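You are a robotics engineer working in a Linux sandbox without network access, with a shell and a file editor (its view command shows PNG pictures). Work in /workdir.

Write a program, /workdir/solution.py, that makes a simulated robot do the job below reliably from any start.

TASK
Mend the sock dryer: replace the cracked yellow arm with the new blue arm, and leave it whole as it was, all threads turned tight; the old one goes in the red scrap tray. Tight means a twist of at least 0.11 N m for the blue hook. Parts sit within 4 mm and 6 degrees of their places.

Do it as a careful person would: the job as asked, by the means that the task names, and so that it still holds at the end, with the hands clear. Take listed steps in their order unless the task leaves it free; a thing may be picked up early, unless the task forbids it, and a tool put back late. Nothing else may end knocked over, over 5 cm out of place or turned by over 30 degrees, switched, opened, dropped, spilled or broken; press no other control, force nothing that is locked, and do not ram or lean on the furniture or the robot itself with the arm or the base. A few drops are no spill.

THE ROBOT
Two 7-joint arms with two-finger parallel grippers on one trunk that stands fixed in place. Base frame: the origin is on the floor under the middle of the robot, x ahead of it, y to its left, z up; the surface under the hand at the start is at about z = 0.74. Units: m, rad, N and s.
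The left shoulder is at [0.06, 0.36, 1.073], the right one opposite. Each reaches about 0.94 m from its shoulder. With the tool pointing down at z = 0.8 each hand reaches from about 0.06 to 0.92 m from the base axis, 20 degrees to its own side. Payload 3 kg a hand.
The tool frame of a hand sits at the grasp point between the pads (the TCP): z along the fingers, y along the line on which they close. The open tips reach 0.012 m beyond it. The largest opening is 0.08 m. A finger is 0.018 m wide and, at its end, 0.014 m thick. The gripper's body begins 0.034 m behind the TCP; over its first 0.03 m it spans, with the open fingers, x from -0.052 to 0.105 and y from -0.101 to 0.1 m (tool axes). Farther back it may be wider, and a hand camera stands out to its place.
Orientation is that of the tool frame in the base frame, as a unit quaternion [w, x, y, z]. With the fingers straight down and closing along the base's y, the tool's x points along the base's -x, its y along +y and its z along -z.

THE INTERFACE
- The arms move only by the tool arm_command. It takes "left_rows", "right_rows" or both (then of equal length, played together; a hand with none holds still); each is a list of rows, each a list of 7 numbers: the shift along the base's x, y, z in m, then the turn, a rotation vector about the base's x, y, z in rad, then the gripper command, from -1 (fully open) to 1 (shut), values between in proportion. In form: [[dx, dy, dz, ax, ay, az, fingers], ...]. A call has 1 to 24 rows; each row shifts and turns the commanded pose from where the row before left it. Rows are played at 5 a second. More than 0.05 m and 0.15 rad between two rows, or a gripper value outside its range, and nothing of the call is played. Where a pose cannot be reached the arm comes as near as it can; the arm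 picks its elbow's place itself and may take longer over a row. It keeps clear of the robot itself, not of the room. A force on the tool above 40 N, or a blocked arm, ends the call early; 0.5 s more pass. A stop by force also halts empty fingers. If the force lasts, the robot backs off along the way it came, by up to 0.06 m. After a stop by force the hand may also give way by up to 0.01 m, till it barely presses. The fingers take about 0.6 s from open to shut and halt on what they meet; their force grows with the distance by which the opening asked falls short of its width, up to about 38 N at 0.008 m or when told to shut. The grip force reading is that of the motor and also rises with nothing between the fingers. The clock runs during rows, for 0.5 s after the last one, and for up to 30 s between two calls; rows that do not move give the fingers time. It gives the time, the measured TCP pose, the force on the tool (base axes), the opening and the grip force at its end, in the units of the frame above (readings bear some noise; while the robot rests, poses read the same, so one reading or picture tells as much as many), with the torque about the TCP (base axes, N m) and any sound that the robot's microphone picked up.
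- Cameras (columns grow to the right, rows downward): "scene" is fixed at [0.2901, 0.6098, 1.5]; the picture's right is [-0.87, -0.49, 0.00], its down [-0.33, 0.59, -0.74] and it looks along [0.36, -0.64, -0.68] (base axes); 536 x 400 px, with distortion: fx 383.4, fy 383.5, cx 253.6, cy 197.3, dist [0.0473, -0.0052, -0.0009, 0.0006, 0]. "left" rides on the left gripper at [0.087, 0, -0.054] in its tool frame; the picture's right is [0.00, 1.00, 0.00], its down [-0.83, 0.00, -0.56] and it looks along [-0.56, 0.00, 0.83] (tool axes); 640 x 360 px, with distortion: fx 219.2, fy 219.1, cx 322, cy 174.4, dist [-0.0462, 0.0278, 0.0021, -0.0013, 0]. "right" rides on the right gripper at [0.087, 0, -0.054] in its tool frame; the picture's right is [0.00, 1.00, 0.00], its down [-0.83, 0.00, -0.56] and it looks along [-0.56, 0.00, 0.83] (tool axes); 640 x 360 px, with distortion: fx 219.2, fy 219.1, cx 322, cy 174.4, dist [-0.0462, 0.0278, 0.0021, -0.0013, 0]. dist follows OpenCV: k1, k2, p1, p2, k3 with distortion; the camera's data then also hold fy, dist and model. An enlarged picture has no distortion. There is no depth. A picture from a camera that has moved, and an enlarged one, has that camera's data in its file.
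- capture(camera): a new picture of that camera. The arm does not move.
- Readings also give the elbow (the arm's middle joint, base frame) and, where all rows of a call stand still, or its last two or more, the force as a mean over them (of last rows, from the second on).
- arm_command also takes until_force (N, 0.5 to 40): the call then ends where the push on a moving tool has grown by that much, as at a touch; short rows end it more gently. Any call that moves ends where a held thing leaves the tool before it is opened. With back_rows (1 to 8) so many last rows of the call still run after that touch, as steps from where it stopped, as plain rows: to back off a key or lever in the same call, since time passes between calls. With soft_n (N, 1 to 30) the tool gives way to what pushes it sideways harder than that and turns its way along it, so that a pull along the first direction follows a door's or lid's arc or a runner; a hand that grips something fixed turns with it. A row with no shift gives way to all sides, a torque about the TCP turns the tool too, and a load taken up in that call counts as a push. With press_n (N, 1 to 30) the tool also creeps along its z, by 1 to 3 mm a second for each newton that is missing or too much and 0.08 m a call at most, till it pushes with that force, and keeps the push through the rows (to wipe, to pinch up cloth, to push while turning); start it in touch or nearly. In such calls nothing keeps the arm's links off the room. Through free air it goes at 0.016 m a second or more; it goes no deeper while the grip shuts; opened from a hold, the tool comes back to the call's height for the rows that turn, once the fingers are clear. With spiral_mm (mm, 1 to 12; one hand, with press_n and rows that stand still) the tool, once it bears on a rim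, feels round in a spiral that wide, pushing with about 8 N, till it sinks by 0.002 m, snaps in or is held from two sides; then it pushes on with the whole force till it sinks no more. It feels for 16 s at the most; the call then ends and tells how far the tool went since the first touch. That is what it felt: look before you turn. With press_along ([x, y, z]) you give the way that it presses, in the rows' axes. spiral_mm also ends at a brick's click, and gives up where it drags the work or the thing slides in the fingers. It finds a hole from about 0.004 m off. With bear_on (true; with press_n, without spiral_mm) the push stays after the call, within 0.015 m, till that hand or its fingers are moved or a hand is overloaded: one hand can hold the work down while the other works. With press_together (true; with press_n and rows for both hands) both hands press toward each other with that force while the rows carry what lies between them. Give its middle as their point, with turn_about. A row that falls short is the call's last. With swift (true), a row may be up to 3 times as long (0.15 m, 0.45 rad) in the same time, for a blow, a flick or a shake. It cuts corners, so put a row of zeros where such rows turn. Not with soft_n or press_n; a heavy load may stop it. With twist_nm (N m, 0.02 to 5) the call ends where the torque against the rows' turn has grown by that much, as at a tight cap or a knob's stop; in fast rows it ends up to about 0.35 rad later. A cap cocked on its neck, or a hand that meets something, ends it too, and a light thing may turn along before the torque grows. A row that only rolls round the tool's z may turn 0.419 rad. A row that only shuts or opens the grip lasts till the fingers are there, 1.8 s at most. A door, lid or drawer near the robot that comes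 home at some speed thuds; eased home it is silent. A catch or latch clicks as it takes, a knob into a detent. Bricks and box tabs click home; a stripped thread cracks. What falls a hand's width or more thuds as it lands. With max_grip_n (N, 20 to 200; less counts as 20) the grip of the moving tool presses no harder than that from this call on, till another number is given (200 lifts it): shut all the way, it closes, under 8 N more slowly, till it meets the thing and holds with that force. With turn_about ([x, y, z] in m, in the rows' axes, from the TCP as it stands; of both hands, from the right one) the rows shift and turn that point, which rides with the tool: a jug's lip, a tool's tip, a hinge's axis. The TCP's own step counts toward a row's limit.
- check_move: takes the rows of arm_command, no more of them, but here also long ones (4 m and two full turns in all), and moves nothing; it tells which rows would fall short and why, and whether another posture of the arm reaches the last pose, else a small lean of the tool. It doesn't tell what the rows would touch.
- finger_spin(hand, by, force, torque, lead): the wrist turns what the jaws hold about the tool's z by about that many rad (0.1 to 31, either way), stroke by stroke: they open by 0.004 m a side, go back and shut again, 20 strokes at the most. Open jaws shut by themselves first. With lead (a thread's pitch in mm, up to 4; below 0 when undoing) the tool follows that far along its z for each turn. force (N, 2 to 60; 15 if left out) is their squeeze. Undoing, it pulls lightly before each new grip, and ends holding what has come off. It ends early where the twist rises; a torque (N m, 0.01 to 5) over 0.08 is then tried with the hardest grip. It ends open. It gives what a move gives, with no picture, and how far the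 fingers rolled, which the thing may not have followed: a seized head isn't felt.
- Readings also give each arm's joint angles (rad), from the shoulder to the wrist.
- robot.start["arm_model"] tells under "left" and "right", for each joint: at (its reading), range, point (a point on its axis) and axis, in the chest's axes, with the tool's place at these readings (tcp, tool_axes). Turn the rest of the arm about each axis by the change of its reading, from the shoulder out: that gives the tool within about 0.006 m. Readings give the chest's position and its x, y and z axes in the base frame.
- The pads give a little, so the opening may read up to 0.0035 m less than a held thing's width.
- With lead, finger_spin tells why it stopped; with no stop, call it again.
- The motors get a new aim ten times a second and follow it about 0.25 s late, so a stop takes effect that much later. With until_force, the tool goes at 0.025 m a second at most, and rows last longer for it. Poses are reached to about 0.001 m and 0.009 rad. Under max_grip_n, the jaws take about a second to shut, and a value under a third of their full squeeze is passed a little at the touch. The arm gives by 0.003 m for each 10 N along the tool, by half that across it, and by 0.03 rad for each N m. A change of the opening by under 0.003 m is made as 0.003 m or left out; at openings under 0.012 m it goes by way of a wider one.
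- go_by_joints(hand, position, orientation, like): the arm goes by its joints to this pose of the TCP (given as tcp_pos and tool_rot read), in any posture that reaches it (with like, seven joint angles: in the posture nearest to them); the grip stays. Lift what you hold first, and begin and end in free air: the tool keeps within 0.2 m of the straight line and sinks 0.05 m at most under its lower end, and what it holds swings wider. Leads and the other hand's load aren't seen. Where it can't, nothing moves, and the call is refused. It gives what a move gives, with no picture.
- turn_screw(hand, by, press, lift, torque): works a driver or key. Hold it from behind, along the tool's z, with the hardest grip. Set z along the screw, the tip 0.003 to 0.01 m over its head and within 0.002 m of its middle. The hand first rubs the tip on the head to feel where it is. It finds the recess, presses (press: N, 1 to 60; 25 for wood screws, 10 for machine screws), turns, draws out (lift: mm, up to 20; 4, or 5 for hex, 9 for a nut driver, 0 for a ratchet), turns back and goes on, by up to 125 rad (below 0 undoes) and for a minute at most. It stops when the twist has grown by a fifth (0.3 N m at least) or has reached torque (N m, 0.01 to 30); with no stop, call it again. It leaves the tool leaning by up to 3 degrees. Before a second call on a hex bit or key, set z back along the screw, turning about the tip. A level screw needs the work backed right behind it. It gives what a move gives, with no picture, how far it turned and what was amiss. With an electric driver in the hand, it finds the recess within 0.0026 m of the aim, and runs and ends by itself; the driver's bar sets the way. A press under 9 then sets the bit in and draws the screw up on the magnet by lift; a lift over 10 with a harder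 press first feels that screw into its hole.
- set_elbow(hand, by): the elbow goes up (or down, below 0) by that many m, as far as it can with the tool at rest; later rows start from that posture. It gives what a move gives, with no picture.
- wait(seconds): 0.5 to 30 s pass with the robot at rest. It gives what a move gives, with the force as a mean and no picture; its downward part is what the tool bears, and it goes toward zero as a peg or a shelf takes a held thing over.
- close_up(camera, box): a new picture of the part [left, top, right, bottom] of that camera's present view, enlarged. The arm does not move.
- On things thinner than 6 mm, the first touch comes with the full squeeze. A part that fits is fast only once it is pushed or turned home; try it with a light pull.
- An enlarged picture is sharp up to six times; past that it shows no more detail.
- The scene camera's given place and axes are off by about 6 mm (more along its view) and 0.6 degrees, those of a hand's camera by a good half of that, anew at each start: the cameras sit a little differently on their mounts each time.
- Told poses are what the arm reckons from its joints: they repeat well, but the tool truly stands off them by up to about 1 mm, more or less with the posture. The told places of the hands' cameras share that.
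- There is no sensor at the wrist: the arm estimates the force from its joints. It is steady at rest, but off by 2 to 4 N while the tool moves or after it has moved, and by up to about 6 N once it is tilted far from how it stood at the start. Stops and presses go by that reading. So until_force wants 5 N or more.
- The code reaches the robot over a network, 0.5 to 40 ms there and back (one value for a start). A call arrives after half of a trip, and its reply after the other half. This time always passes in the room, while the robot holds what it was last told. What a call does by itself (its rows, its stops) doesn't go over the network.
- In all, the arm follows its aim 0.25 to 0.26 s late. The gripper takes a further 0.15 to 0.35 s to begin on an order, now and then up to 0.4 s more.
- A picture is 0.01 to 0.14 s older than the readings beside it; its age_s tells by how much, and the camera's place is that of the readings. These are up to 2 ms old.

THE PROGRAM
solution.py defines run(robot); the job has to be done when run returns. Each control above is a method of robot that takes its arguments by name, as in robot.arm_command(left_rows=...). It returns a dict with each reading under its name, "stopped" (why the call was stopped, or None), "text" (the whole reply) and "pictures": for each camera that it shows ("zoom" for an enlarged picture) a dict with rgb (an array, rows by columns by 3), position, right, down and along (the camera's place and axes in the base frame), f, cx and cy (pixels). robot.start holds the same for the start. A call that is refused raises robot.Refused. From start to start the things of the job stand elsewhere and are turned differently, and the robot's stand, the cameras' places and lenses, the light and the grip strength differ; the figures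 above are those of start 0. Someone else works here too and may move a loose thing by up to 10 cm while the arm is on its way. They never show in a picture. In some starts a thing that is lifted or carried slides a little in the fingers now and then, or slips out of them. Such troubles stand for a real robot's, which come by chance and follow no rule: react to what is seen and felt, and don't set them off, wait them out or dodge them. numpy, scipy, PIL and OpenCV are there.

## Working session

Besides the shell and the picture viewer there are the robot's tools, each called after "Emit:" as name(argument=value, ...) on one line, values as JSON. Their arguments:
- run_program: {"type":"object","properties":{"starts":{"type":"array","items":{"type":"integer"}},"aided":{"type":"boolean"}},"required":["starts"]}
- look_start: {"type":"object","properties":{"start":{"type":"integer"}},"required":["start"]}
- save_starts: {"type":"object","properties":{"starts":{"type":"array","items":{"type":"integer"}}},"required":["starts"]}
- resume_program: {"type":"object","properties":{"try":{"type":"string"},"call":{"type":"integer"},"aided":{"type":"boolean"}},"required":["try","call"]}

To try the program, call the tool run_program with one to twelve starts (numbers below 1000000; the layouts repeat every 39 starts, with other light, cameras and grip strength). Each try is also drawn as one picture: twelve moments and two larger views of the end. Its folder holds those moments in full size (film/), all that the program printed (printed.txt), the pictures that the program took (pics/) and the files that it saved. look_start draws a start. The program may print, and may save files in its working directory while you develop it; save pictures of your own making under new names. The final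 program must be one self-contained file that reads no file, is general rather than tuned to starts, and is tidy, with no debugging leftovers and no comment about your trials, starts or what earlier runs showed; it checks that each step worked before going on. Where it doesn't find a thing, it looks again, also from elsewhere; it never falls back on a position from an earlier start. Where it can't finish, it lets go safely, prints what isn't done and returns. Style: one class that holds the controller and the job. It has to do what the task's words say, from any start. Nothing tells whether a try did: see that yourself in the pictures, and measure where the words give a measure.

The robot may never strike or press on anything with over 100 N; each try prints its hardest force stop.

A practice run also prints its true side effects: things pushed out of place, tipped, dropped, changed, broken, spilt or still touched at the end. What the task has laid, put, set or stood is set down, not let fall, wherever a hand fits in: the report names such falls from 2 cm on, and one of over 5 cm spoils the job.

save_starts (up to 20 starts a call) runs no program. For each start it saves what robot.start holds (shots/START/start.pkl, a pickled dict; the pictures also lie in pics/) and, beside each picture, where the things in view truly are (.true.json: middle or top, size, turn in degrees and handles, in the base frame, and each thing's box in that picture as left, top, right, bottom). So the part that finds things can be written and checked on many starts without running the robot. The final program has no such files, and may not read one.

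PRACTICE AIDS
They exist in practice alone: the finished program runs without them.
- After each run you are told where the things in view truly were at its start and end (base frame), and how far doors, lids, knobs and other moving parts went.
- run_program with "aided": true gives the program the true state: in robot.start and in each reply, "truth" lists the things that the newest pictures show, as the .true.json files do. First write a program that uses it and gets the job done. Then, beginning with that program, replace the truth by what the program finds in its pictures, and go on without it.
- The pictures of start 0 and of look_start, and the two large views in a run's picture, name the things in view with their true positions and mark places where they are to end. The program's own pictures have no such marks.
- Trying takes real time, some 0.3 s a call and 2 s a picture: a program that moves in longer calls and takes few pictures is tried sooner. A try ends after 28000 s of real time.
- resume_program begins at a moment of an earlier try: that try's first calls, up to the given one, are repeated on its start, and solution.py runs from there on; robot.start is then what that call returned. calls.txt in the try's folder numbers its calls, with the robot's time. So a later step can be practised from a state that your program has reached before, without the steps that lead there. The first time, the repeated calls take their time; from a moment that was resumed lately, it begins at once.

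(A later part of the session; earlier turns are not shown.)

```bash
cd /workdir && sed -n 860,1340p src/main.py
```

```text
                if better > share + bias and norm(apply(other - pose, middle_of(pieces))) < 0.004:
                    best, share = other, better
        return best, share

    def glance(self, hand, name, pose):
        """Look for a thing that rests as at this pose, there or not far off; (pose, share matched)."""
        colour, pieces, _ = self.THINGS[name]
        view, axes = self.look(hand), self.centred(name, pose)
        there, share = self.refine([view], pieces, colour, pose, (0.008, 0.008, 0.001, 0.01, 0.01, 0.03), axes,
                                   self.lookalikes(hand, name), 0.014)
        rest = frame((0, 0, pose[2, 3] - self.table), pose[:3, :3])
        elsewhere, better = self.spot(view, name, [rest], axes[:3, 3], 0.15)
        bias = 0.02 if name == "hook" else 0.25
        return (elsewhere, better) if better > share + bias else (there, share)

    def carve(self, views, name, middle):
        """Clouds of points round the middle that the views agree to be of a thing's colour, the largest first."""
        hand, step = views[0]["hand"], 0.004
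        cells = np.mgrid[-70:71, -70:71, :50].transpose(1, 2, 3, 0)
        points = step * cells + np.r_[middle[:2], self.table + step / 2]
        votes, possible = 0, True
        for view in views:
            hidden, alike = (cv2.dilate(self.shadow(view, self.in_the_way(view, pieces)), np.ones((3, 3), np.uint8))
                             for pieces in (self.solids(hand, [name]), self.lookalikes(hand, name)))
            coloured = self.mask(view, self.THINGS[name][0]) > 0.3
            flat = self.pixels(view, apply(inv(self.camera(view)), points))
            votes += self.sample(view["seen"] & ~alike & coloured, flat)
            possible &= self.sample(view["seen"] & ~hidden & ~coloured, flat) == 0
        solid = possible & (votes >= 2)
        labels = ndimage.label(ndimage.binary_dilation(solid, iterations=3))[0] * solid
        sizes = np.bincount(labels[solid], minlength=1)
        return [points[labels == label] for label in np.argsort(-sizes)[:4] if sizes[label] > 25]

    def drape(self, name, cloud):
        """A few poses, however turned, in which a thing's model covers a cloud of points."""
        chance = np.random.default_rng(0)
        model, cloud = (chance.permutation(points)[:300] for points in (filling(self.THINGS[name][1]), cloud))
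        in_model, in_cloud = cKDTree(model), cKDTree(cloud)
        turns = Rotation.from_quat(chance.normal(size=(4000, 4))).as_matrix()
        origins = cloud.mean(0) - turns @ model.mean(0) + chance.normal(size=(4000, 3)) * 0.2 * cloud.std(0)
        gaps = in_model.query((cloud[:60] - origins[:, None]) @ turns)[0].mean(1)
        found = []
        for trial in np.argsort(gaps)[:50]:
            pose = frame(origins[trial], turns[trial])
            for _ in range(20):
                gaps, near = in_model.query(apply(inv(pose), cloud))
                overhangs, far = in_cloud.query(apply(pose, model))
                close = overhangs < 0.012
                a, b = np.vstack([model[near], model[close]]), np.vstack([cloud, cloud[far[close]]])
                turn = Rotation.align_vectors(b - b.mean(0), a - a.mean(0))[0].as_matrix()
                pose = frame(b.mean(0), turn) @ frame(-a.mean(0))
            found.append((gaps.mean() + 0.5 * np.minimum(overhangs, 0.012).mean(), pose))
        poses = []
        for _, pose in sorted(found, key=lambda item: item[0]):
            if name == "lid":
                pose = pose @ frame(turn=(0, 0, -heading(pose)))
            if all(norm(rotvec(pose @ inv(other))) > 0.3 for other in poses):
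                poses.append(pose)
        return poses[:6]

    def upper_side(self, views, pose):
        """The lid's pose, turned over if need be: its outline is alike both ways, the place of its dark hole is not."""
        def light(pose):
            mouth = apply(pose, (0, 0, self.LID_HEIGHT if pose[2, 2] > 0 else 0))
            return sum(self.sample(view["rgb"].max(2), self.pixels(view, apply(inv(self.camera(view)), mouth)))
                       for view in views)

        return min(pose, pose @ frame((0, 0, 0.005), (np.pi, 0, 0)), key=light)

    def recognise(self, views, name, middle):
        """The pose of a thing that may lie in any way, from several views; (pose, share matched)."""
        colour, pieces, _ = self.THINGS[name]
        others, corners = self.lookalikes(views[0]["hand"], name), np.vstack(self.pieces(name))
        rolls = {"lid": (0, np.pi), "hook": (0, 1.74, -1.74)}.get(name, (np.pi / 2, -np.pi / 2))
        rests = [raised(rest, -apply(rest, corners)[:, 2].min())
                 for rest in (frame(turn=(roll, 0, 0)) for roll in rolls)]
        guesses = [(self.spot(view, name, [raised(rest, level)], middle, radius)[0], 0.02, 0.05) for view in views
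                   for rest in rests for level, radius in ((0, 0.3), (0, 0.08), (self.HUB_HEIGHT, 0.08))]
        guesses += [(pose, 0.15, 0) for cloud in self.carve(views, name, middle) for pose in self.drape(name, cloud)]
        found = [(0.0, None, 0.0)]
        for pose, lean, favour in guesses:
            if pose is not None:
                pose, share = self.refine(views, pieces, colour, pose, (0.005, 0.005, 0.005, lean, lean, 0.15),
                                          self.centred(name, pose), others)
                if name == "lid":
                    pose = self.upper_side(views, pose)
                height = apply(pose, corners)[:, 2].min() - self.table
                if height > -0.008:
                    found.append((share + favour - 0.1 * (height > 0.008), pose, share))
        return max(found, key=lambda item: item[0])[1:]

    def hunt(self, hand, name, middle):
        """Take three views of a place and search them for a fallen thing; (pose, share matched)."""
        self.work_with(hand)
        if hand not in self.held:
            self.set_opening(hand, 0.08)
        views = []
        for swing, back in ((-0.9, 0.13), (0.0, -0.02), (0.9, 0.13)):
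            self.travel(hand, self.viewpoint(hand, middle, 0.27, back, swing))
            views.append(self.look(hand))
        return self.recognise(views, name, middle)

    def sightings(self, hand, name):
        """Ever wider searches for a thing, each of which gives (pose, share matched)."""
        last = self.pose[name]
        middle, hub = self.centred(name, last)[:3, 3], self.dryer[hand][:3, 3]
        if name not in self.lost or self.on_stud(hand, last):
            for height, back, swing in ((0.25, 0.05, 0), (0.3, 0.1, 0.7), (0.3, 0.1, -0.7)):
                self.work_with(hand)
                self.travel(hand, self.viewpoint(hand, middle, height, back, swing))
                yield self.glance(hand, name, last)
        yield self.hunt(hand, name, middle)
        if name == "lid" and norm(middle[:2] - hub[:2]) < 0.02:
            yield self.glance(hand, name, self.dryer[hand])
        for shift in ((-0.1, 0), (-0.1, -0.3), (-0.1, 0.3), (0.1, -0.15), (0.1, 0.15)):
            place = frame(hub + np.r_[shift, 0])
            yield self.hunt(self.nearest_hand(place), name, place[:3, 3])

    def grounded(self, hand, name, pose):
        """The pose, put right down on the table or the tray's floor if it is nearly there."""
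        corners = apply(pose, np.vstack(self.pieces(name)))
        floor = self.sample(self.relief(hand, [name]), self.cells(corners))
        gap = (corners[:, 2] - np.where(floor < self.table + 0.008, floor, self.table)).min()
        return raised(pose, -gap) if abs(gap) < 0.0045 else pose

    def locate(self, hand, name):
        """Find a thing anew, starting where it was last known to be."""
        for pose, share in self.sightings(hand, name):
            if self.is_match(name, share):
                if name == "lid":
                    pose = pose @ frame(turn=(0, 0, heading(self.pose[name]) - heading(pose)))
                self.pose[name] = self.grounded(hand, name, pose)
                self.lost.discard(name)
                return
        raise LookupError(f"the {name} was not found")

    def nearest_hand(self, *poses):
        return min(self.SIDE, key=lambda hand: max(self.stretch(hand, pose) for pose in poses))

    # ------------------------------------------------------------------ room on the table

    def cells(self, points):
        """Map coordinates of points."""
        return (points[..., :2] - self.map_corner) / self.CELL

    def relief(self, hand, but=(), doubt=0.0):
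        """A map of the heights of all on the table, save the things named; loose ones may be off by the doubt."""
        tops = np.full(self.bare.shape, self.table, np.float32)
        pieces = self.solids(hand, but)
        if doubt:
            spread = lathe([(doubt, 0)], 12)[:, None]
            pieces += [(apply(pose, np.vstack(self.pieces(name))) + spread).reshape(-1, 3)
                       for name, pose in self.pose.items() if self.is_aside(hand, name)]
        for piece in sorted(pieces, key=lambda piece: piece[:, 2].max()):
            corners = cv2.convexHull(self.cells(piece).round().astype(np.int32))
            cv2.fillConvexPoly(tops, corners, float(piece[:, 2].max()))
        return tops

    def gripper(self, opening):
        """Points that fill the gripper and its fingers, in the tool's frame."""
        finger = np.vstack([lattice((-0.009, 0.009), (0, 0.014), (-0.01, 0.011), step=0.007),
                            lattice((-0.012, 0.012), (0.008, 0.03), (-0.03, -0.015))]) + (0, opening / 2, 0)
        return np.vstack([self.BODY, finger, finger * (1, -1, 1)])

    def fits(self, tool, opening, relief):
        """Whether the gripper is clear of the table and all on it at this pose."""
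        points = apply(tool, self.gripper(opening))
        return (points[:, 2] > self.sample(relief, self.cells(points)) - 0.0005).all()

    def note_table(self, view):
        """Add what a wide picture shows to the map of bare table; returns the cells that it shows not to be bare."""
        held = [apply(pose, piece) for name, pose in self.everything().items() if self.holder(name)
                for piece in self.pieces(name)]
        hidden = cv2.dilate(self.shadow(view, self.in_the_way(view, held)), np.ones((15, 15), np.uint8))
        bare, seen = (self.from_above(view, image, self.table, self.map_corner, self.CELLS, self.CELL) > 0.5
                      for image in (self.mask(view, "table"), view["seen"] & ~hidden))
        bare = cv2.medianBlur(np.uint8(bare), 3) > 0
        self.bare += np.where(bare, 3, -1) * seen
        return seen & ~bare

    def clearance(self, free):
        """How far the free cells of a map extend round each cell."""
        return cv2.distanceTransform(np.pad(np.uint8(free), 1), cv2.DIST_L2, 5)[1:-1, 1:-1] * self.CELL

    def free_place(self, hand, user):
        """Level axes on the table where this hand can put its thing down and the user can get at it."""
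        name, in_hand = self.held[hand]
        footprint = np.vstack([apply(pose, filling(self.pieces(name))[::7]) for pose in self.rest(name, in_hand)])
        size = norm(footprint[:, :2], axis=1).max()
        places = self.map_corner + self.CELL * np.dstack(np.mgrid[:self.CELLS, :self.CELLS][::-1])
        hub = self.dryer[hand][:3, 3]
        way = norm(places - hub[:2], axis=2)
        stretches = np.array([norm(places - self.shoulder[either][:2], axis=2) for either in (hand, user)])
        handy = (stretches.min(0) > 0.35) & (stretches.max(0) < self.REACH - 0.015)
        for back, swing in ((0.3, 0.0), (0.2, 0.6), (0.2, -0.6)):
            relief = self.relief(hand)
            room = self.clearance(self.bare > 0)
            gap = self.clearance((relief < self.table + 0.002) & (way > self.STAR_RADIUS))
            score = (np.minimum(room, size + 0.06) + 0.5 * np.minimum(gap, size + 0.07)
                     - 0.3 * way - np.maximum(stretches.max(0) - self.REACH + 0.08, 0))
            free, relief = np.minimum(room, gap), cv2.dilate(relief, np.ones((7, 7)))
            usable = handy & (free > 0.048)
            for place in places[usable][np.argsort(-score[usable])][::15]:
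                choices = [frame(np.r_[place, self.table], (0, 0, yaw)) for yaw in np.arange(12) * np.pi / 6]
                choices = [axes for axes in choices if self.sample(free, self.cells(apply(axes, footprint))).min() > 0.006]
                choice = self.best_place(hand, name, in_hand, choices, relief)
                if choice is not None:
                    return choice
            self.travel(hand, self.viewpoint(hand, hub, 0.33, back, swing))
            self.note_table(self.look(hand))
        raise RuntimeError("there is no free place on the table")

    def rest(self, name, in_hand):
        """For a thing that is held like this: its poses, about the middle of its place, when it first bears and at last.

        An upright arm is tipped onto its side, and a lid that is upside down is turned over on its rim.
        """
        if name == "lid" and in_hand[2, 2] > 0:
            x, y, _ = inv(in_hand)[:3, 3]
            return (frame((-0.04, 0, 0), (0, 1.3, 0)) @ frame((-0.04, 0, 0.005), (np.pi, 0, 0))
                    @ frame(turn=(0, 0, np.pi - np.arctan2(y, x))), np.eye(4))
        if name != "lid" and abs(in_hand[2, 1]) > 0.5:
            lying = frame(turn=(-np.sign(in_hand[2, 1]) * (1.74 if name == "hook" else np.pi / 2), 0, 0))
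            tool = lying @ inv(in_hand)
            lean = np.arctan2(tool[2, 0], -tool[2, 2])
            lying = frame(turn=tool[:3, 1] * (np.clip(lean, -0.3, 0.6) - lean)) @ lying
            corners = apply(lying, np.vstack(self.pieces(name)))
            return (frame(np.r_[-middle_of([corners])[:2], -corners[:, 2].min()]) @ lying,) * 2
        if name.endswith("arm"):
            standing = frame((0.02, 0, 0), (0, -0.41, 0)) @ frame((-0.079, 0, 0.07))
            return frame((0, 0.045, 0)) @ standing, frame((0, 0.055, 0.005), (np.pi / 2, 0, 0)) @ standing
        return np.eye(4), np.eye(4)

    def best_place(self, hand, name, in_hand, places, relief):
        """Of these places, the one where the hand can set the thing down with its wrist least turned; or None."""
        tool = self.rest(name, in_hand)[0] @ inv(in_hand)
        width = self.width[hand] if hand in self.held else 0.012
        for place in sorted(places, key=lambda place: abs(self.roll(hand, place @ tool))):
            if self.fits(raised(place @ tool, 0.008), width + 0.014, relief) and self.can_reach(hand, place @ tool):
                return place
        return None

    def tray_place(self, hand, in_hand):
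        """Level axes on the tray's floor where the hand can put the old arm down, or None."""
        floor = raised(self.pose["tray"], self.TRAY_FLOOR)
        places = [frame(floor[:3, 3], (0, 0, heading(floor) + turn)) for turn in (0, np.pi)]
        return self.best_place(hand, "old arm", in_hand, places, self.relief(hand, ["old arm"]))

    # ------------------------------------------------------------------ grips

    def top_grips(self, name):
        """Grips from above on an upright part: (the tool's pose in the part's frame, width), the best first."""
        if name == "hook":
            return [(frame((x, 0, 0.075), (0, 0, turn)) @ self.DOWN, 0.008)
                    for x in (-0.011, 0.011) for turn in (0, np.pi)]
        if name == "lid":
            return [(frame((0, 0, 0.0195), (0, 0, turn)) @ self.DOWN, 0.032) for turn in np.arange(16) * np.pi / 8]
        return [(frame((x, 0, -0.007), (0, 0, np.pi)) @ self.DOWN, 0.01)
                for x in ((0.077, 0.114) if name == "new arm" else (0.114, 0.077))]

    def other_grips(self, name):
        """Grips for a part that has fallen: leaning ones, and those across its flat side; the best first.

        A lid that lies upside down is as wide as the jaws, so it is taken across a chord.
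        """
        if name == "lid":
            chords = [frame(turn=(0, 0, turn)) @ frame((-0.019, 0, 0.001), (0, 0.6, 0))
                      for turn in np.arange(24) * np.pi / 12]
            return [(withdrawn(tool @ frame(turn=(0, lean, 0)), 0.003), width) for lean in (-0.3, 0.3, -0.6, 0.6)
                    for tool, width in self.top_grips(name)] + [(tool, 0.077) for tool in chords]
        if name == "hook":
            sites = [((0, 0.009), 0, 0.03), ((0, 0.0593), 0, 0.05), ((0, 0.0593), np.pi / 4, 0.05)]
            sites += [((0.021 * np.cos(a), 0.0593 + 0.021 * np.sin(a)), a, 0.008) for a in np.arange(5) * np.pi / 4]
        else:
            sites = [((0.0795, -0.055), 0, 0.012), ((0.144, -0.055), 0, 0.012), ((0.006, -0.027), 0, 0.012),
                     ((0.045, -0.006), np.pi / 2, 0.012), ((0.11, -0.006), np.pi / 2, 0.012)]
        grips = []
        for lean in (0, -0.3, 0.3, -0.6, 0.6):
            for back in (0.0, 0.004, 0.007):
                for (x, z), slant, width in sites:
                    for across in (1, -1):
                        for along in (1, -1):
                            closing, way = along * np.array([np.cos(slant), 0, np.sin(slant)]), np.array([0, across, 0])
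                            tool = frame((x, 0, z), np.c_[np.cross(closing, way), closing, way])
                            grips.append((withdrawn(tool @ frame(turn=(0, lean, 0)), back), width))
        return grips

    def second_grips(self, name, tool, width):
        """The grips from above that leave room for another hand, which holds the part with this grip."""
        first = cKDTree(apply(tool, self.gripper(width + 0.014)))
        return [grip for grip in self.top_grips(name) if name != "lid"
                and first.query(apply(grip[0], self.gripper(grip[1] + self.PLAY)))[0].min() > 0.008]

    def choose_grip(self, name, aim=lambda hand, in_hand: in_hand):
        """A hand and a grip for a part as it lies, or None if neither hand can get at it.

        aim(hand, in_hand) is None if that hand cannot bring the part to its destination when it holds it like
        that. Failing a grip with which it can, one is chosen that allows a hand-over, and failing that any.
        """
        pose = self.pose[name]
        choices = []
        for hand in self.SIDE:
            relief = self.relief(hand, [name])
            for order, grips in enumerate((self.top_grips(name), self.other_grips(name))):
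                for number, (offset, width) in enumerate(grips):
                    tool, rank = pose @ offset, number if order or name.endswith("arm") else 0
                    if tilt(tool @ self.DOWN) < 0.9 and all(
                            self.fits(withdrawn(tool, by), min(width + self.PLAY, 0.08), relief) for by in (0, 0.055)):
                        cost = self.stretch(hand, tool) + 0.03 * abs(self.roll(hand, tool))
                        choices.append(((order, rank // (1 + 31 * order), cost), hand, (offset, width)))
        choices.sort(key=lambda choice: choice[0])
        takers = [hand for hand in self.SIDE
                  if any(aim(hand, inv(offset)) is not None for offset, _ in self.top_grips(name))]
        tests = (lambda hand, grip: aim(hand, inv(grip[0])) is not None,
                 lambda hand, grip: self.other(hand) in takers and self.meeting(hand, name, *grip, aim),
                 lambda hand, grip: self.meeting(hand, name, *grip, aim),
                 lambda hand, grip: True)
        for test in tests:
            for _, hand, grip in choices:
                if self.can_reach(hand, pose @ grip[0], withdrawn(pose @ grip[0], 0.055)) and test(hand, grip):
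                    return hand, grip
        return None

    # ------------------------------------------------------------------ handling parts

    def pick_up(self, hand, name, grip):
        """Close the hand on a thing, after a last look at it from close by."""
        offset, width = grip
        pose = self.everything()[name]
        self.set_opening(hand, width + self.PLAY)
        self.travel(hand, withdrawn(pose @ offset, 0.055))
        if name == "lid" and self.on_stud(hand, pose):
            pose = frame(self.dryer[hand][:3, 3], pose[:3, :3])
        else:
            turn = 1e-4 if name == "lid" else 0.08
            seen, share = self.examine(hand, name, pose, (0.004, 0.004, 0.0007, 0.005, 0.005, turn))
            if self.is_match(name, share) and norm(apply(seen - pose, middle_of(self.pieces(name)))) < 0.015:
                pose = seen
            elif not (name.endswith("arm") and 0.2 < share < 0.55):    # from close by, an arm's sides mirror the table
                raise RuntimeError(f"the {name} is not where it was")
        self.settle(hand, withdrawn(pose @ offset, 0.03))
        if self.feel(hand, pose @ offset) > 0.004 or not self.close_on(hand, name, pose, grip):
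            self.move(hand, withdrawn(self.tool(hand), 0.055), 0.02)
            raise RuntimeError(f"the fingers missed the {name}")

    def close_on(self, hand, name, pose, grip):
        """Shut the fingers, which centre the thing between them; False if they do not hold it."""
        offset, width = grip
        self.set_opening(hand, width + 0.005)
        self.set_opening(hand, 0.071 if width > 0.071 else 0)    # a full squeeze would shoot the lid out of a chord grip
        if abs(self.opening(hand) - (width - 0.001)) > 0.004:
            self.set_opening(hand, width + self.PLAY)
            return False
        miss = inv(self.tool(hand)) @ pose @ offset
        self.held[hand] = (name, frame(miss[:3, 3] * (1, 0, 1), rotvec(miss) * (0, 1, 0)) @ inv(offset))
        self.width[hand] = self.opening(hand)
        self.pose.pop(name, None)
        return True

    def draw_out(self, hand, height):
        """Lift the held thing straight off whatever it sits in or lies on."""
        if self.feel(hand, raised(self.tool(hand), height), 15) > 0.005:
            name = self.held[hand][0]
            self.let_go(hand)
            raise RuntimeError(f"the {name} does not come free")

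    def draw_clear(self, hand):
        """Lift a thing just off the table, after sliding it out if it lies partly beneath the dryer's arms."""
        name, in_hand = self.held[hand]
        tool, relief = raised(self.tool(hand), 0.002), self.relief(hand)
        roof = cv2.dilate(relief, np.ones((3, 3))) > self.table + 0.06
        points = apply(tool @ in_hand, filling(self.pieces(name)))
        outward = np.arctan2(*(points.mean(0) - self.dryer[hand][:3, 3])[1::-1])
        for shift in sorted(lattice((0, 0.15), (-0.06, 0.06), (0, 0)), key=lambda row: norm(row * (1, 2, 0))):
            shift = frame(apply(frame(turn=(0, 0, outward)), shift))
            if (not self.sample(roof, self.cells(apply(shift, points))).any()
                    and self.fits(shift @ tool, self.width[hand], relief)):
                if shift[:3, 3].any():
                    self.feel(hand, shift @ tool)
                break
        self.draw_out(hand, 0.015)

    def measure_grip(self, hand, looker=None):
        """See how the held thing sits between the fingers, in which it may have slid or swung."""
        (name, in_hand), tool, looker = self.held[hand], self.tool(hand), looker or hand
        doubt = (0.003, 0.0005, 0.004, 0.005, 0.05, 0.005)
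        pose, share = self.examine(looker, name, tool @ in_hand, doubt, tool)
        if share < 0.7:
            (colour, pieces, _), view, others = self.THINGS[name], self.look(looker), self.lookalikes(looker, name)
            fits = [self.refine([view], pieces, colour, tool @ frame((0, 0, slide), (0, swing, 0)) @ in_hand,
                                (0.005, 0.002, 0.005, 0.15, 0.15, 0.15), tool, others)
                    for slide in (0, 0.008) for swing in np.linspace(-0.8, 0.8, 9)]
            other, better = self.examine(looker, name, max(fits, key=lambda fit: fit[1])[0], doubt, tool)
            if better > share + 0.08:
                pose, share = other, better
        if self.is_match(name, share):
            self.held[hand] = (name, inv(tool) @ pose)

    def holding(self, hand, pose):
        """The tool pose that puts the held thing at this pose."""
        return pose @ inv(self.held[hand][1])

    def let_go(self, hand):
        """Open the hand and take it back along its fingers."""
        self.check_grip(hand)
        self.forget(hand)
        self.set_opening(hand, self.width[hand] + 0.016)
        self.move(hand, withdrawn(self.tool(hand), 0.05), 0.02)

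    def hover(self, hand, place):
        """Bring the held thing over the place where it is to be set down."""
        self.carry(hand, self.holding(hand, raised(place @ self.rest(*self.held[hand])[0], 0.06)))
        self.measure_grip(hand)

    def put_down(self, hand, place):
        """Lower the held thing until it bears at this place, and leave it there."""
        name, in_hand = self.held[hand]
        first, last = (place @ pose for pose in self.rest(name, in_hand))
        self.carry(hand, self.holding(hand, raised(first, 0.035)))
        if not 0.001 < self.feel(hand, self.holding(hand, raised(first, -0.008)), 5) < 0.022:
            raise RuntimeError(f"the {name} does not bear where it should")
        if np.allclose(first, last):
            return self.let_go(hand)
        (self.turn_over if name == "lid" else self.tip_over)(hand, place)
        self.pose[name] = last

    def turn_over(self, hand, place):
        """Lean a lid that stands on its rim well over, letting it swing between the fingers, and let it go."""
        tool, foot, axis = self.tool(hand), apply(place, (-0.04, 0, 0)), place[:3, 1]
        hinge = apply(tool, (0.009, 0, 0.008))
        self.follow(hand, [frame(apply(frame(foot, angle * axis), hinge - foot), -0.4 * angle * axis)
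                           @ frame(-hinge) @ tool for angle in np.linspace(0, 1.1, 25)[1:]],
                    press_n=6, press_along=[0, 0, -1])
        self.lost.add("lid")
        self.let_go(hand)

    def tip_over(self, hand, place):
        """Let an arm that stands on its tenon and inner peg down onto its side, leaning on a finger."""
        self.forget(hand)
        self.set_opening(hand, 0.028)
        x, y, radius = (inv(place) @ self.tool(hand))[:3, 3]
        yaw = heading(inv(place) @ self.tool(hand) @ self.DOWN)
        path = [place @ frame((x, y + 0.009 - (radius + 0.008) * np.sin(angle), max(radius * np.cos(angle), 0.015)),
                              (0, -0.41 * max(0.0, 1 - angle / 0.8), 0)) @ frame(turn=(0, 0, yaw)) @ self.DOWN
                for angle in np.radians(np.arange(4, 91, 4))]
        self.follow(hand, path + [path[-1] @ frame((0, 0.001 * k, 0)) for k in range(1, 4)], until_force=12)
        self.move(hand, self.above(hand, self.tool(hand), 0.1), 0.015)

    def put_aside(self, hand, user):
        """Put the held thing on a free part of the table, within the user's reach."""
        for _ in range(4):
            place = self.free_place(hand, user)
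            self.hover(hand, place)
            column, row = self.cells(place[:3, 3]).round().astype(int)
            patch = np.s_[row - 6:row + 7, column - 6:column + 7]
            if self.note_table(self.look(hand))[patch].mean() < 0.1:
                return self.put_down(hand, place)
            self.bare[patch] = -3
        raise RuntimeError(f"there is no place to put the {self.held[hand][0]}")

    def meeting(self, giver, name, first, width, aim):
        """For a part held with this grip: a pose in the air and a grip for the other hand to take it with; or None."""
        taker, relief = self.other(giver), self.relief(giver)
        at = (min(self.dryer[giver][0, 3] - 0.14, 0.58), 0, self.table + 0.26)
        for grip in sorted(self.second_grips(name, first, width), key=lambda grip: aim(taker, inv(grip[0])) is None):
            a, b = first[:3, 2], grip[0][:3, 2]
            upright = Rotation.align_vectors([(0, 0, -1), (0, self.SIDE[taker], 0)], [a + b, a - b])[0].as_matrix()
            for yaw, lean in sorted(lattice((-0.9, 0.9), (-0.3, 0.3), step=0.3), key=norm):
                pose = frame(at, (0, 0, yaw)) @ frame(turn=(lean, 0, 0)) @ frame(turn=upright) @ frame(-grip[0][:3, 3])
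                tools = {giver: pose @ first, taker: pose @ grip[0]}
                if all(self.fits(tool, 0.08, relief) and self.can_reach(hand, tool, withdrawn(tool, 0.12))
                       for hand, tool in tools.items()):
                    return pose, grip
        return None

    def hand_over(self, giver, aim):
        """Pass a part that is held by its side to the other hand, which takes it by its top; False if it cannot."""
        taker, name = self.other(giver), self.held[giver][0]
        self.measure_grip(giver)
        meeting = self.meeting(giver, name, inv(self.held[giver][1]), self.width[giver], aim)
        if meeting is None:
```

```bash
cd /workdir && sed -n 1340,1820p src/main.py
```

```text
        if meeting is None:
            return False
        pose, grip = meeting
        self.travel(giver, self.holding(giver, pose))
        self.measure_grip(giver)
        self.travel(taker, withdrawn(self.everything()[name] @ grip[0], 0.12))
        self.measure_grip(giver, taker)
        self.pick_up(taker, name, grip)
        self.let_go(giver)
        self.move(giver, withdrawn(self.tool(giver), 0.07))
        return True

    def fetch(self, name, aim, user):
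        """Get a part into a hand that can bring it to its destination (see choose_grip); returns the hand."""
        for _ in range(8):
            hand = self.holder(name)
            if hand is None:
                choice = self.choose_grip(name, aim)
                if choice is None:
                    self.rake_out(name)
                    continue
                hand, grip = choice
                self.work_with(hand)
                self.pick_up(hand, name, grip)
                if self.tool(hand)[2, 3] < self.table + 0.05:
                    self.draw_clear(hand)
                elif name != "hook" or not self.on_stud(hand, self.everything()[name]):
                    self.draw_out(hand, 0.045)
            self.work_with(hand)
            if aim(hand, self.held[hand][1]) is not None:
                return hand
            if not self.hand_over(hand, aim):
                self.put_aside(hand, user)
                self.locate(user, name)
        raise RuntimeError(f"the {name} could not be taken the right way")

    def fetch_for(self, name, seat):
        """Get a part into a hand that can lower it into its seat, which is given in the dryer's frame."""
        def aim(hand, in_hand):
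            tool = self.dryer[hand] @ seat @ inv(in_hand)
            return tool if tilt(tool @ self.DOWN) < 0.35 and self.can_reach(hand, tool, raised(tool, 0.06)) else None

        return self.fetch(name, aim, self.hub_hand())

    def line_up(self, hand, seat, height):
        """Bring the held part to this height over its seat, which is given in the dryer's frame."""
        def tool(dryer, lift):
            return self.holding(hand, raised(dryer @ seat, height + lift))

        self.carry(hand, tool(self.dryer[hand], 0.018))
        self.measure_grip(hand)
        self.move(hand, tool(self.dryer[hand], 0.012), 0.02)
        self.settle(hand, tool(self.measure_dryer(hand), 0), self.held[hand][1][:3, 3])

    def height_over(self, hand, seat):
        return (self.tool(hand) @ self.held[hand][1])[2, 3] - (self.dryer[hand] @ seat)[2, 3]

    def find_socket(self, hand):
        """Dip the new arm's tenon into the slot a little too far out, and slide it to the slot's inner end."""
        seat = self.slot()
        for aside in (0, 0.0008, -0.0008):
            self.line_up(hand, seat @ frame((0.003, aside, 0)), 0.044)
            self.feel(hand, raised(self.tool(hand), 0.032 - self.height_over(hand, seat)), 5, 0.0015)
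            self.measure_grip(hand)
            if self.height_over(hand, seat) < 0.035:
                self.feel(hand, frame(-0.005 * self.dryer[hand][:3, 0]) @ self.tool(hand), 5, 0.0005)
                return
            self.draw_out(hand, 0.02)
        raise RuntimeError("the new arm's tenon missed its slot")

    def let_down(self, hand, seat):
        """Lower the held part into its seat, feeling for the stud if need be; if it stops short, lift it again."""
        name, start = self.held[hand][0], self.tool(hand)[2, 3]
        goal = raised(self.tool(hand), -self.height_over(hand, seat) - 0.003)
        self.feel(hand, goal, 6)
        if name == "new arm" and self.height_over(hand, seat) > 0.0005:
            self.feel(hand, goal, 12)
        elif self.height_over(hand, seat) > 0.003:
            self.play(hand, [np.zeros(6)] * 6, press_n=8, spiral_mm=3)
            self.check_grip(hand)
        if self.height_over(hand, seat) > 0.003:
            self.draw_out(hand, start + 0.02 - self.tool(hand)[2, 3])
            raise RuntimeError(f"the {name} did not go into its seat")

    # ------------------------------------------------------------------ raking

    def clear_cells(self, relief, points):
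        """The map cells to which points, given about the origin, can be shifted without meeting anything."""
        clear, tops = np.ones(relief.shape, bool), np.ceil((relief - self.table) / 0.002 - 0.01) * 0.002
        for top in np.unique(tops)[1:]:
            footprint = np.zeros((121, 121), np.float32)
            columns, rows = (points[points[:, 2] < self.table + top, :2] / self.CELL + 60).round().astype(int).T
            footprint[rows, columns] = 1
            clear &= cv2.filter2D(np.float32(tops == top), -1, footprint) < 0.5
        return clear

    def pushed(self, hand, name, level, pusher, tracks):
        """How a part slides when a round pusher of this radius follows each track at this level.

        Yields, step by step, the part's middle and turn for each track, and whether it is jammed.
        """
        points = apply(self.pose[name], filling(self.pieces(name)))
        middle = points[:, :2].mean(0)
        inertia = points[:, :2].var(0).sum()
        columns, rows = ((points[points[:, 2] > level, :2] - middle) * 1000 + 170).round().astype(int).T
        empty = np.ones((341, 341), bool)
        empty[rows, columns] = False
        nearness = cv2.GaussianBlur(np.maximum(0.06 - ndimage.distance_transform_edt(empty) / 1000, 0), (0, 0), 1)
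        uphill = np.gradient(nearness, axis=1) + 1j * np.gradient(nearness, axis=0)
        place, turn = np.full(len(tracks), complex(*middle)), np.zeros(len(tracks))

        def contact(disc, radius):
            local = (disc - place) * np.exp(-1j * turn)
            pixels = np.c_[local.real, local.imag] * 1000 + 170
            way = self.sample(uphill, pixels)
            return np.maximum(self.sample(nearness, pixels) + radius - 0.06, 0), way / (abs(way) + 1e-9), local

        dryer = self.dryer[hand]
        posts = [(complex(*apply(dryer, peg.mean(0))[:2]), 0.006) for peg in self.sound_arms(self.PEGS[1::2])]
        posts = [post for post in posts + [(complex(*dryer[:2, 3]), 0.042)] if contact(*post)[0][0] < 0.002]
        for at in tracks.T:
            for disc in [(at, pusher)] + posts:
                depth, way, local = contact(*disc)
                lever = (local.conj() * way).imag
                slide = depth / (1 + lever ** 2 / inertia)
                place, turn = place + slide * way * np.exp(1j * turn), turn + slide * lever / inertia
            yield np.c_[place.real, place.imag], turn, contact(at, pusher)[0] > 0.004

    def plan_stroke(self, hand, rake, in_hand, name):
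        """The straight stroke of an upright rake that best brings a part into the open, or None.

        Returns the rake's poses at its two ends and the pose at which the part is expected.
        """
        pose, hub = self.pose[name], self.dryer[hand][:2, 3]
        level = self.table + (0.01 if name == "lid" and tilt(pose) < 0.2 else 0.004)
        tip, radius = self.RAKES[rake]
        yaws = np.arange(24) * np.pi / 12
        stances = [frame((0, 0, level), (0, 0, yaw)) @ frame(-np.array(tip)) for yaw in yaws]
        body = np.vstack([filling(self.pieces(rake)), apply(inv(in_hand), self.gripper(0.01))])
        reliefs = self.relief(hand, [rake]), self.relief(hand, [rake, name])
        lands, passes = (np.array([self.clear_cells(relief, apply(stance, body)) for stance in stances])
                         for relief in reliefs)
        middle = apply(pose, filling(self.pieces(name)))[:, :2].mean(0)
        for number, stance in enumerate(stances):
            lands[number] &= self.can_reach(hand, frame(np.r_[middle, 0]) @ stance @ inv(in_hand))
        size = 21 if name.endswith("arm") else 12
        starts = self.cells(middle).round() + lattice((-size, size), (-size, size), step=1)
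        ways = np.exp(1j * np.arange(16) * np.pi / 8)
        tracks = (starts @ (1, 1j))[:, None, None] + ways[:, None] * np.arange(50) * 0.6
        columns, rows = tracks.real.round().astype(int), tracks.imag.round().astype(int)
        lengths = np.array([(np.cumprod(free[rows, columns], axis=2) * land[rows[..., :1], columns[..., :1]]).sum(2)
                            for land, free in zip(lands, passes)]).reshape(len(yaws), -1)
        tracks = tracks.reshape(-1, 50) * self.CELL + complex(*self.map_corner)
        gap = self.clearance(reliefs[1] < self.table + 0.002)
        room = self.clearance(cv2.morphologyEx(np.uint8(self.bare > 0), cv2.MORPH_CLOSE, np.ones((41, 41))))

        def worth(places):
            cells = self.cells(places)
            return (np.minimum(self.sample(gap, cells), 0.11) + 0.4 * np.minimum(norm(places - hub, axis=-1), 0.21)
                    - 3 * np.maximum(0.055 - self.sample(room, cells), 0))

        going, longest = np.ones(len(tracks), bool), lengths.max(0)
        gains, ends = np.zeros(len(tracks)), np.zeros((len(tracks), 4))
        for step, (places, turns, jammed) in enumerate(self.pushed(hand, name, level, radius, tracks)):
            going &= ~jammed & (step < longest)
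            gain = worth(places) - worth(middle) - 0.0001 * step
            better = going & (gain > gains)
            gains[better], ends[better] = gain[better], np.c_[places, turns, np.full(len(turns), step)][better]
        near = ndimage.uniform_filter(gains.reshape(2 * size + 1, 2 * size + 1, -1), (3, 3, 1)).ravel()
        for best in np.argsort(-np.minimum(gains, 2 * near) - 2 * near)[:200]:
            *place, turn, step = ends[best]
            for number in np.argsort(-lengths[:, best], kind="stable")[:3]:
                stroke = [frame((at.real, at.imag, 0)) @ stances[number] for at in tracks[best, [0, int(step)]]]
                tools = [end @ inv(in_hand) for end in stroke]
                if (gains[best] > 0.012 and lengths[number, best] > step
                        and self.can_reach(hand, *tools, raised(tools[0], 0.1))):
                    return *stroke, frame((*place, 0), (0, 0, turn)) @ frame((*-middle, 0)) @ pose
        return None

    def draw_rake(self, hand, name):
        """Make one stroke with the held rake; False if there is none that would help."""
        stroke = self.plan_stroke(hand, *self.held[hand], name)
        if stroke is None:
            return False
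        start, end, expected = stroke
        self.carry(hand, self.holding(hand, raised(start, 0.1)))
        self.measure_grip(hand)
        self.settle(hand, self.holding(hand, raised(start, 0.09)))
        short = self.feel(hand, self.holding(hand, start), 6)
        if short < 0.006:
            self.feel(hand, self.holding(hand, raised(end, short)), 7)
            self.pose[name] = expected
        self.draw_out(hand, 0.09)
        return True

    def rake_out(self, name):
        """Draw a part that no hand can get at from under the dryer, with the hook or the old arm for a rake."""
        hub = self.dryer[self.hub_hand()]
        rakes = [rake for rake in self.RAKES
                 if rake != name and norm((self.pose[rake] - hub)[:2, 3]) > 0.1 and self.choose_grip(rake)]
        hands = sorted(self.SIDE, key=lambda hand: self.stretch(hand, self.pose[name]))
        rake, raker = next(((rake, hand) for rake in rakes for hand in hands
                            if self.plan_stroke(hand, rake, inv(self.top_grips(rake)[0][0]), name)), (None, None))
        if rake is None:
            raise LookupError(f"neither hand can get at the {name}")
        try:
            self.locate(self.nearest_hand(self.pose[rake]), rake)
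            self.fetch(rake, lambda hand, in_hand: in_hand if hand == raker and in_hand[2, 2] < -0.9 else None, raker)
            for _ in range(6):
                if not self.draw_rake(raker, name):
                    break
                self.locate(raker, name)
                if self.choose_grip(name):
                    break
        except RuntimeError as trouble:
            print(f"Trouble: {trouble}.")
        self.bring(rake, *((self.take_off, self.is_aside) if rake == "hook" else (self.scrap, self.is_scrapped)))
        self.locate(raker, name)

    # ------------------------------------------------------------------ the thread

    def on_stud(self, hand, pose):
        """Whether the lid or the hook, at this pose, is on the hub's stud."""
        place = (inv(self.dryer[hand]) @ pose)[:3, 3]
        return norm(place[:2]) < 0.006 and -0.008 < place[2] < 0.03 and tilt(pose) < 0.3

    def turn_hook(self, hand, angle, rate, **options):
        """Turn the held hook about the stud, rising or sinking with its thread."""
        axis, start = frame(self.dryer[hand][:3, 3]), self.tool(hand)
        turns = np.linspace(0, angle, int(np.ceil(abs(angle) / rate)) + 1)[1:]
        stopped = self.follow(hand, [axis @ frame((0, 0, self.PITCH * turn / (2 * np.pi)), (0, 0, turn))
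                                     @ inv(axis) @ start for turn in turns], **options)
        self.undone += self.roll(hand, self.tool(hand)) - self.roll(hand, start)
        self.check_grip(hand)
        return stopped

    def stroke(self, hand, way):
        """The size of the next stroke in this direction: up to a quarter turn past the wrist's middle."""
        return min(np.pi, np.pi / 2 - way * self.roll(hand, self.tool(hand)))

    def regrip(self, hand, swing):
        """Open wide, swing the hand by this angle and grip the hook on the stud again."""
        self.forget(hand)
        self.set_opening(hand, 0.08)
        lift = self.LID_HEIGHT + self.PITCH * max(self.undone, 0) / (2 * np.pi)
        hook = self.pose["hook"] = frame(apply(self.dryer[hand], (0, 0, lift)), (0, 0, heading(self.pose["hook"])))
        to_axis = np.r_[hook[:2, 3] - self.tool(hand)[:2, 3], 0, 0, 0, 0]
        if self.play(hand, [to_axis, np.zeros(6)] + [np.array([0, 0, 0, 0, 0, swing / 8])] * 8):
            raise RuntimeError("the fingers touched the hook")
        grip = min(self.top_grips("hook"), key=lambda grip: norm((hook @ grip[0] - self.tool(hand))[:3, :3]))
        self.move(hand, hook @ grip[0])
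        if not self.close_on(hand, "hook", hook, grip):
            raise RuntimeError("the fingers missed the hook")

    def is_fast(self, hand):
        """Try the held hook with a light pull."""
        before = self.tool(hand)[2, 3]
        self.play(hand, [np.array([0, 0, 0.0015, 0, 0, 0])] * 2)
        self.check_grip(hand)
        if self.tool(hand)[2, 3] - before > 0.0011:
            return False
        self.play(hand, [np.array([0, 0, -0.0015, 0, 0, 0])] * 2)
        return True

    def unscrew(self, hand):
        """Turn the held hook until it comes off."""
        self.tight = False
        for _ in range(30):
            if self.stroke(hand, 1) > 0.2 and self.turn_hook(hand, self.stroke(hand, 1), 0.14):
                self.let_go(hand)
                raise RuntimeError("the hook could not be turned")
            if not self.is_fast(hand):
                self.draw_out(hand, 0.02)
                self.thread = max(self.thread, self.undone)
                return
            self.regrip(hand, -np.pi)
        raise LookupError("the hook does not come off")

    def start_thread(self, hand):
        """Press the hook lightly on the stud and turn it until the thread holds it."""
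        self.undone = self.thread - np.pi / 2
        if self.stroke(hand, -1) < 1.2:
            self.regrip(hand, np.pi)
        self.turn_hook(hand, -self.stroke(hand, -1), 0.14, press_n=4)
        if not self.is_fast(hand):
            self.draw_out(hand, 0.02)
            raise RuntimeError("the hook's thread did not take")

    def twist(self, hand, readings):
        """The torque about the vertical that the resting hand bears, as a mean of so many readings."""
        total = 0.0
        for _ in range(readings):
            self.play(hand, [np.zeros(6)])
            total += self.now[hand + "_moment"][2]
        return total / readings

    def is_pried(self, hand, by=0.0015):
        """Whether the hook levers the jaws apart, which takes about twice the twist that is asked for."""
        return self.opening(hand) > self.width[hand] + by

    def tighten(self, hand):
        """Creep on until the hook is tight and, if that takes little more, faces as it did; False if it is loose."""
        twists = []
        for step in range(20):
            twists.append(self.twist(hand, 1))
            twist, pried = np.mean(twists[-3:]), self.is_pried(hand)
            ahead = heading(inv(self.dryer[hand] @ self.hook_seat) @ self.everything()["hook"])
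            if pried or twist > 0.8 or (step > 1 and twist > 0.5 and not 0.0 < ahead < 0.5):
                twist = self.twist(hand, 4)
                self.forget(hand)
                self.set_opening(hand, 0.03)
                self.tight = twist - self.twist(hand, 4) > (0.11 if pried else 0.25)
                self.move(hand, withdrawn(self.tool(hand), 0.05), 0.02)
                return True
            if step >= 7 and np.mean(twists[-5:]) < 0.2 and not self.is_pried(hand, 0.0003):
                break
            self.turn_hook(hand, -0.035, 0.02)
        return False

    def screw_on(self, hand):
        """Turn the held hook down its thread until it is tight, and let it go."""
        for _ in range(40):
            if self.stroke(hand, -1) < 0.2:
                self.regrip(hand, np.pi)
            swift = min(self.undone - 1.2 * np.pi, self.stroke(hand, -1))
            if swift > 0.1:
                stopped = self.turn_hook(hand, -swift, 0.14, twist_nm=0.5)
            else:
                stopped = self.turn_hook(hand, -self.stroke(hand, -1), 0.07, twist_nm=0.3)
            if (stopped or self.is_pried(hand) or self.now[hand + "_moment"][2] > 0.45) and self.tighten(hand):
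                return
            if self.undone < -4 * np.pi:
                break
        self.let_go(hand)
        raise RuntimeError("the hook does not come tight")

    # ------------------------------------------------------------------ the job

    def hub_hand(self):
        return self.nearest_hand(self.dryer["left"])

    def is_aside(self, hand, name):
        """Whether a part is down on the table."""
        return apply(self.pose[name], np.vstack(self.pieces(name)))[:, 2].min() < self.table + 0.02

    def is_scrapped(self, hand, name):
        """Whether the old arm lies within the tray's rim."""
        self.locate(hand, "tray")
        corners = apply(inv(self.pose["tray"]) @ self.pose[name], np.vstack(self.pieces(name)))
        return (np.abs(corners) < (0.111, 0.073, 0.03)).all()

    def seat(self, name):
        """Where a part belongs, in the dryer's frame."""
        return {"new arm": self.slot(0, self.ARM_SAG), "lid": np.eye(4), "hook": self.hook_seat}[name]

    def is_fitted(self, hand, name):
        """Whether a close look shows a part in its seat, and the hook has been turned tight."""
        seat = self.dryer[hand] @ self.seat(name)
        if name != "new arm":
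            seat = frame(seat[:3, 3], (0, 0, heading(self.pose[name])))
        corners = np.vstack(self.THINGS[name][1])
        if norm(apply(seat, corners) - apply(self.pose[name], corners), axis=1).max() > 0.012:
            return False
        pose, share = self.examine(hand, name, seat, (0.002, 0.002, 0.002, 0.01, 0.01, 0.03 if name != "lid" else 1e-4))
        if not self.is_match(name, share) or norm(apply(seat, corners) - apply(pose, corners), axis=1).mean() > 0.0035:
            return False
        self.pose[name] = seat
        return name != "hook" or self.tight

    def take_off(self, name):
        """Take the hook or the lid off the dryer and stand it on the table."""
        def aim(hand, in_hand):
            pose = self.everything()[name]
            return pose if hand == self.hub_hand() or not self.on_stud(hand, pose) else None

        hand = self.fetch(name, aim, self.hub_hand())
        pose = self.everything()[name]
        if name == "hook" and self.on_stud(hand, pose):
            if self.hook_seat is None:
                self.hook_seat = frame((0, 0, self.LID_HEIGHT), (0, 0, heading(inv(self.dryer[hand]) @ pose)))
            self.unscrew(hand)
        self.put_aside(hand, self.hub_hand())

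    def scrap(self, name):
        """Lay the old arm in the tray, after a last look at where that stands."""
        hand = self.fetch(name, self.tray_place, self.nearest_hand(self.pose["tray"]))
        for _ in range(3):
            place = self.tray_place(hand, self.held[hand][1])
            if place is None:
                break
            self.hover(hand, place)
            before = self.pose["tray"]
            seen, share = self.glance(hand, "tray", before)
            if not self.is_match("tray", share):
                self.locate(hand, "tray")
                continue
            self.pose["tray"] = self.grounded(hand, "tray", seen)
            if norm(seen[:2, 3] - before[:2, 3]) < 0.008:
                return self.put_down(hand, place)
        raise RuntimeError("the hand did not get over the tray")

    def fit_arm(self, name):
        """Let the new arm into its slot."""
        hand = self.fetch_for(name, self.slot())
        self.find_socket(hand)
        self.let_down(hand, self.slot())
        self.let_go(hand)

    def fit_lid(self, name):
        """Let the lid down over the stud."""
        hand = self.fetch_for(name, self.seat(name))
        self.line_up(hand, self.seat(name), 0.043)
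        self.let_down(hand, self.seat(name))
        self.let_go(hand)

    def fit_hook(self, name):
        """Screw the hook on, starting it so that it will face as it did when it is tight."""
        seat = self.seat(name) @ frame((0, 0, 0.005), (0, 0, 0.35))
        hand = self.hub_hand()
        if name in self.pose and self.on_stud(hand, self.pose[name]):
            hand = self.fetch(name, lambda taker, _: seat if taker == hand else None, hand)
            if self.is_fast(hand):
                return self.screw_on(hand)
            self.draw_out(hand, 0.02)
        hand = self.fetch_for(name, seat)
        self.line_up(hand, seat, 0.02)
        self.let_down(hand, seat)
        self.start_thread(hand)
        self.screw_on(hand)

    def bring(self, name, action, is_done):
        """Repeat an action on a part until a fresh look shows that it has worked."""
        for turn in range(8):
            try:
                if not self.holder(name):
                    hand = self.hub_hand() if name in ("hook", "lid") else self.nearest_hand(self.pose[name])
                    self.locate(hand, name)
                    if is_done(hand, name):
                        return
                if turn < 7:
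                    action(name)
            except (RuntimeError, self.robot.Refused) as trouble:
                print(f"Trouble: {trouble}.")
        raise LookupError(f"too much went wrong with the {name}")

    def withdraw(self):
        """Put down whatever is held, if need be right where it is, and take both hands clear."""
        def set_down(hand):
            if self.feel(hand, raised(self.tool(hand), self.table - self.tool(hand)[2, 3]), 6) > 0.003:
                self.let_go(hand)

        for hand in sorted(self.SIDE, key=lambda hand: hand in self.held):
            for action in (lambda hand: self.put_aside(hand, hand), set_down, self.park):
                try:
                    if hand in self.held or action == self.park:
                        action(hand)
                except (RuntimeError, self.robot.Refused) as trouble:
                    print(f"Trouble in taking the {hand} hand clear: {trouble}.")

    def run(self):
        steps = [("take off the hook", "hook", self.take_off, self.is_aside),
                 ("take off the lid", "lid", self.take_off, self.is_aside),
                 ("scrap the old arm", "old arm", self.scrap, self.is_scrapped),
                 ("fit the new arm", "new arm", self.fit_arm, self.is_fitted),
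                 ("put the lid back", "lid", self.fit_lid, self.is_fitted),
                 ("screw the hook tight", "hook", self.fit_hook, self.is_fitted)]
        try:
            self.survey()
            for hand in sorted(self.SIDE, key=lambda hand: hand == self.hub_hand()):
                self.calibrate(hand)
            while steps:
                self.bring(*steps[0][1:])
                steps.pop(0)
            print("The dryer is mended and the old arm is in the tray.")
        except (RuntimeError, LookupError, self.robot.Refused) as trouble:
            print(f"Giving up: {trouble}. Not done: {', '.join(step[0] for step in steps)}.")
        self.withdraw()


def run(robot):
    DryerRepair(robot).run()
```

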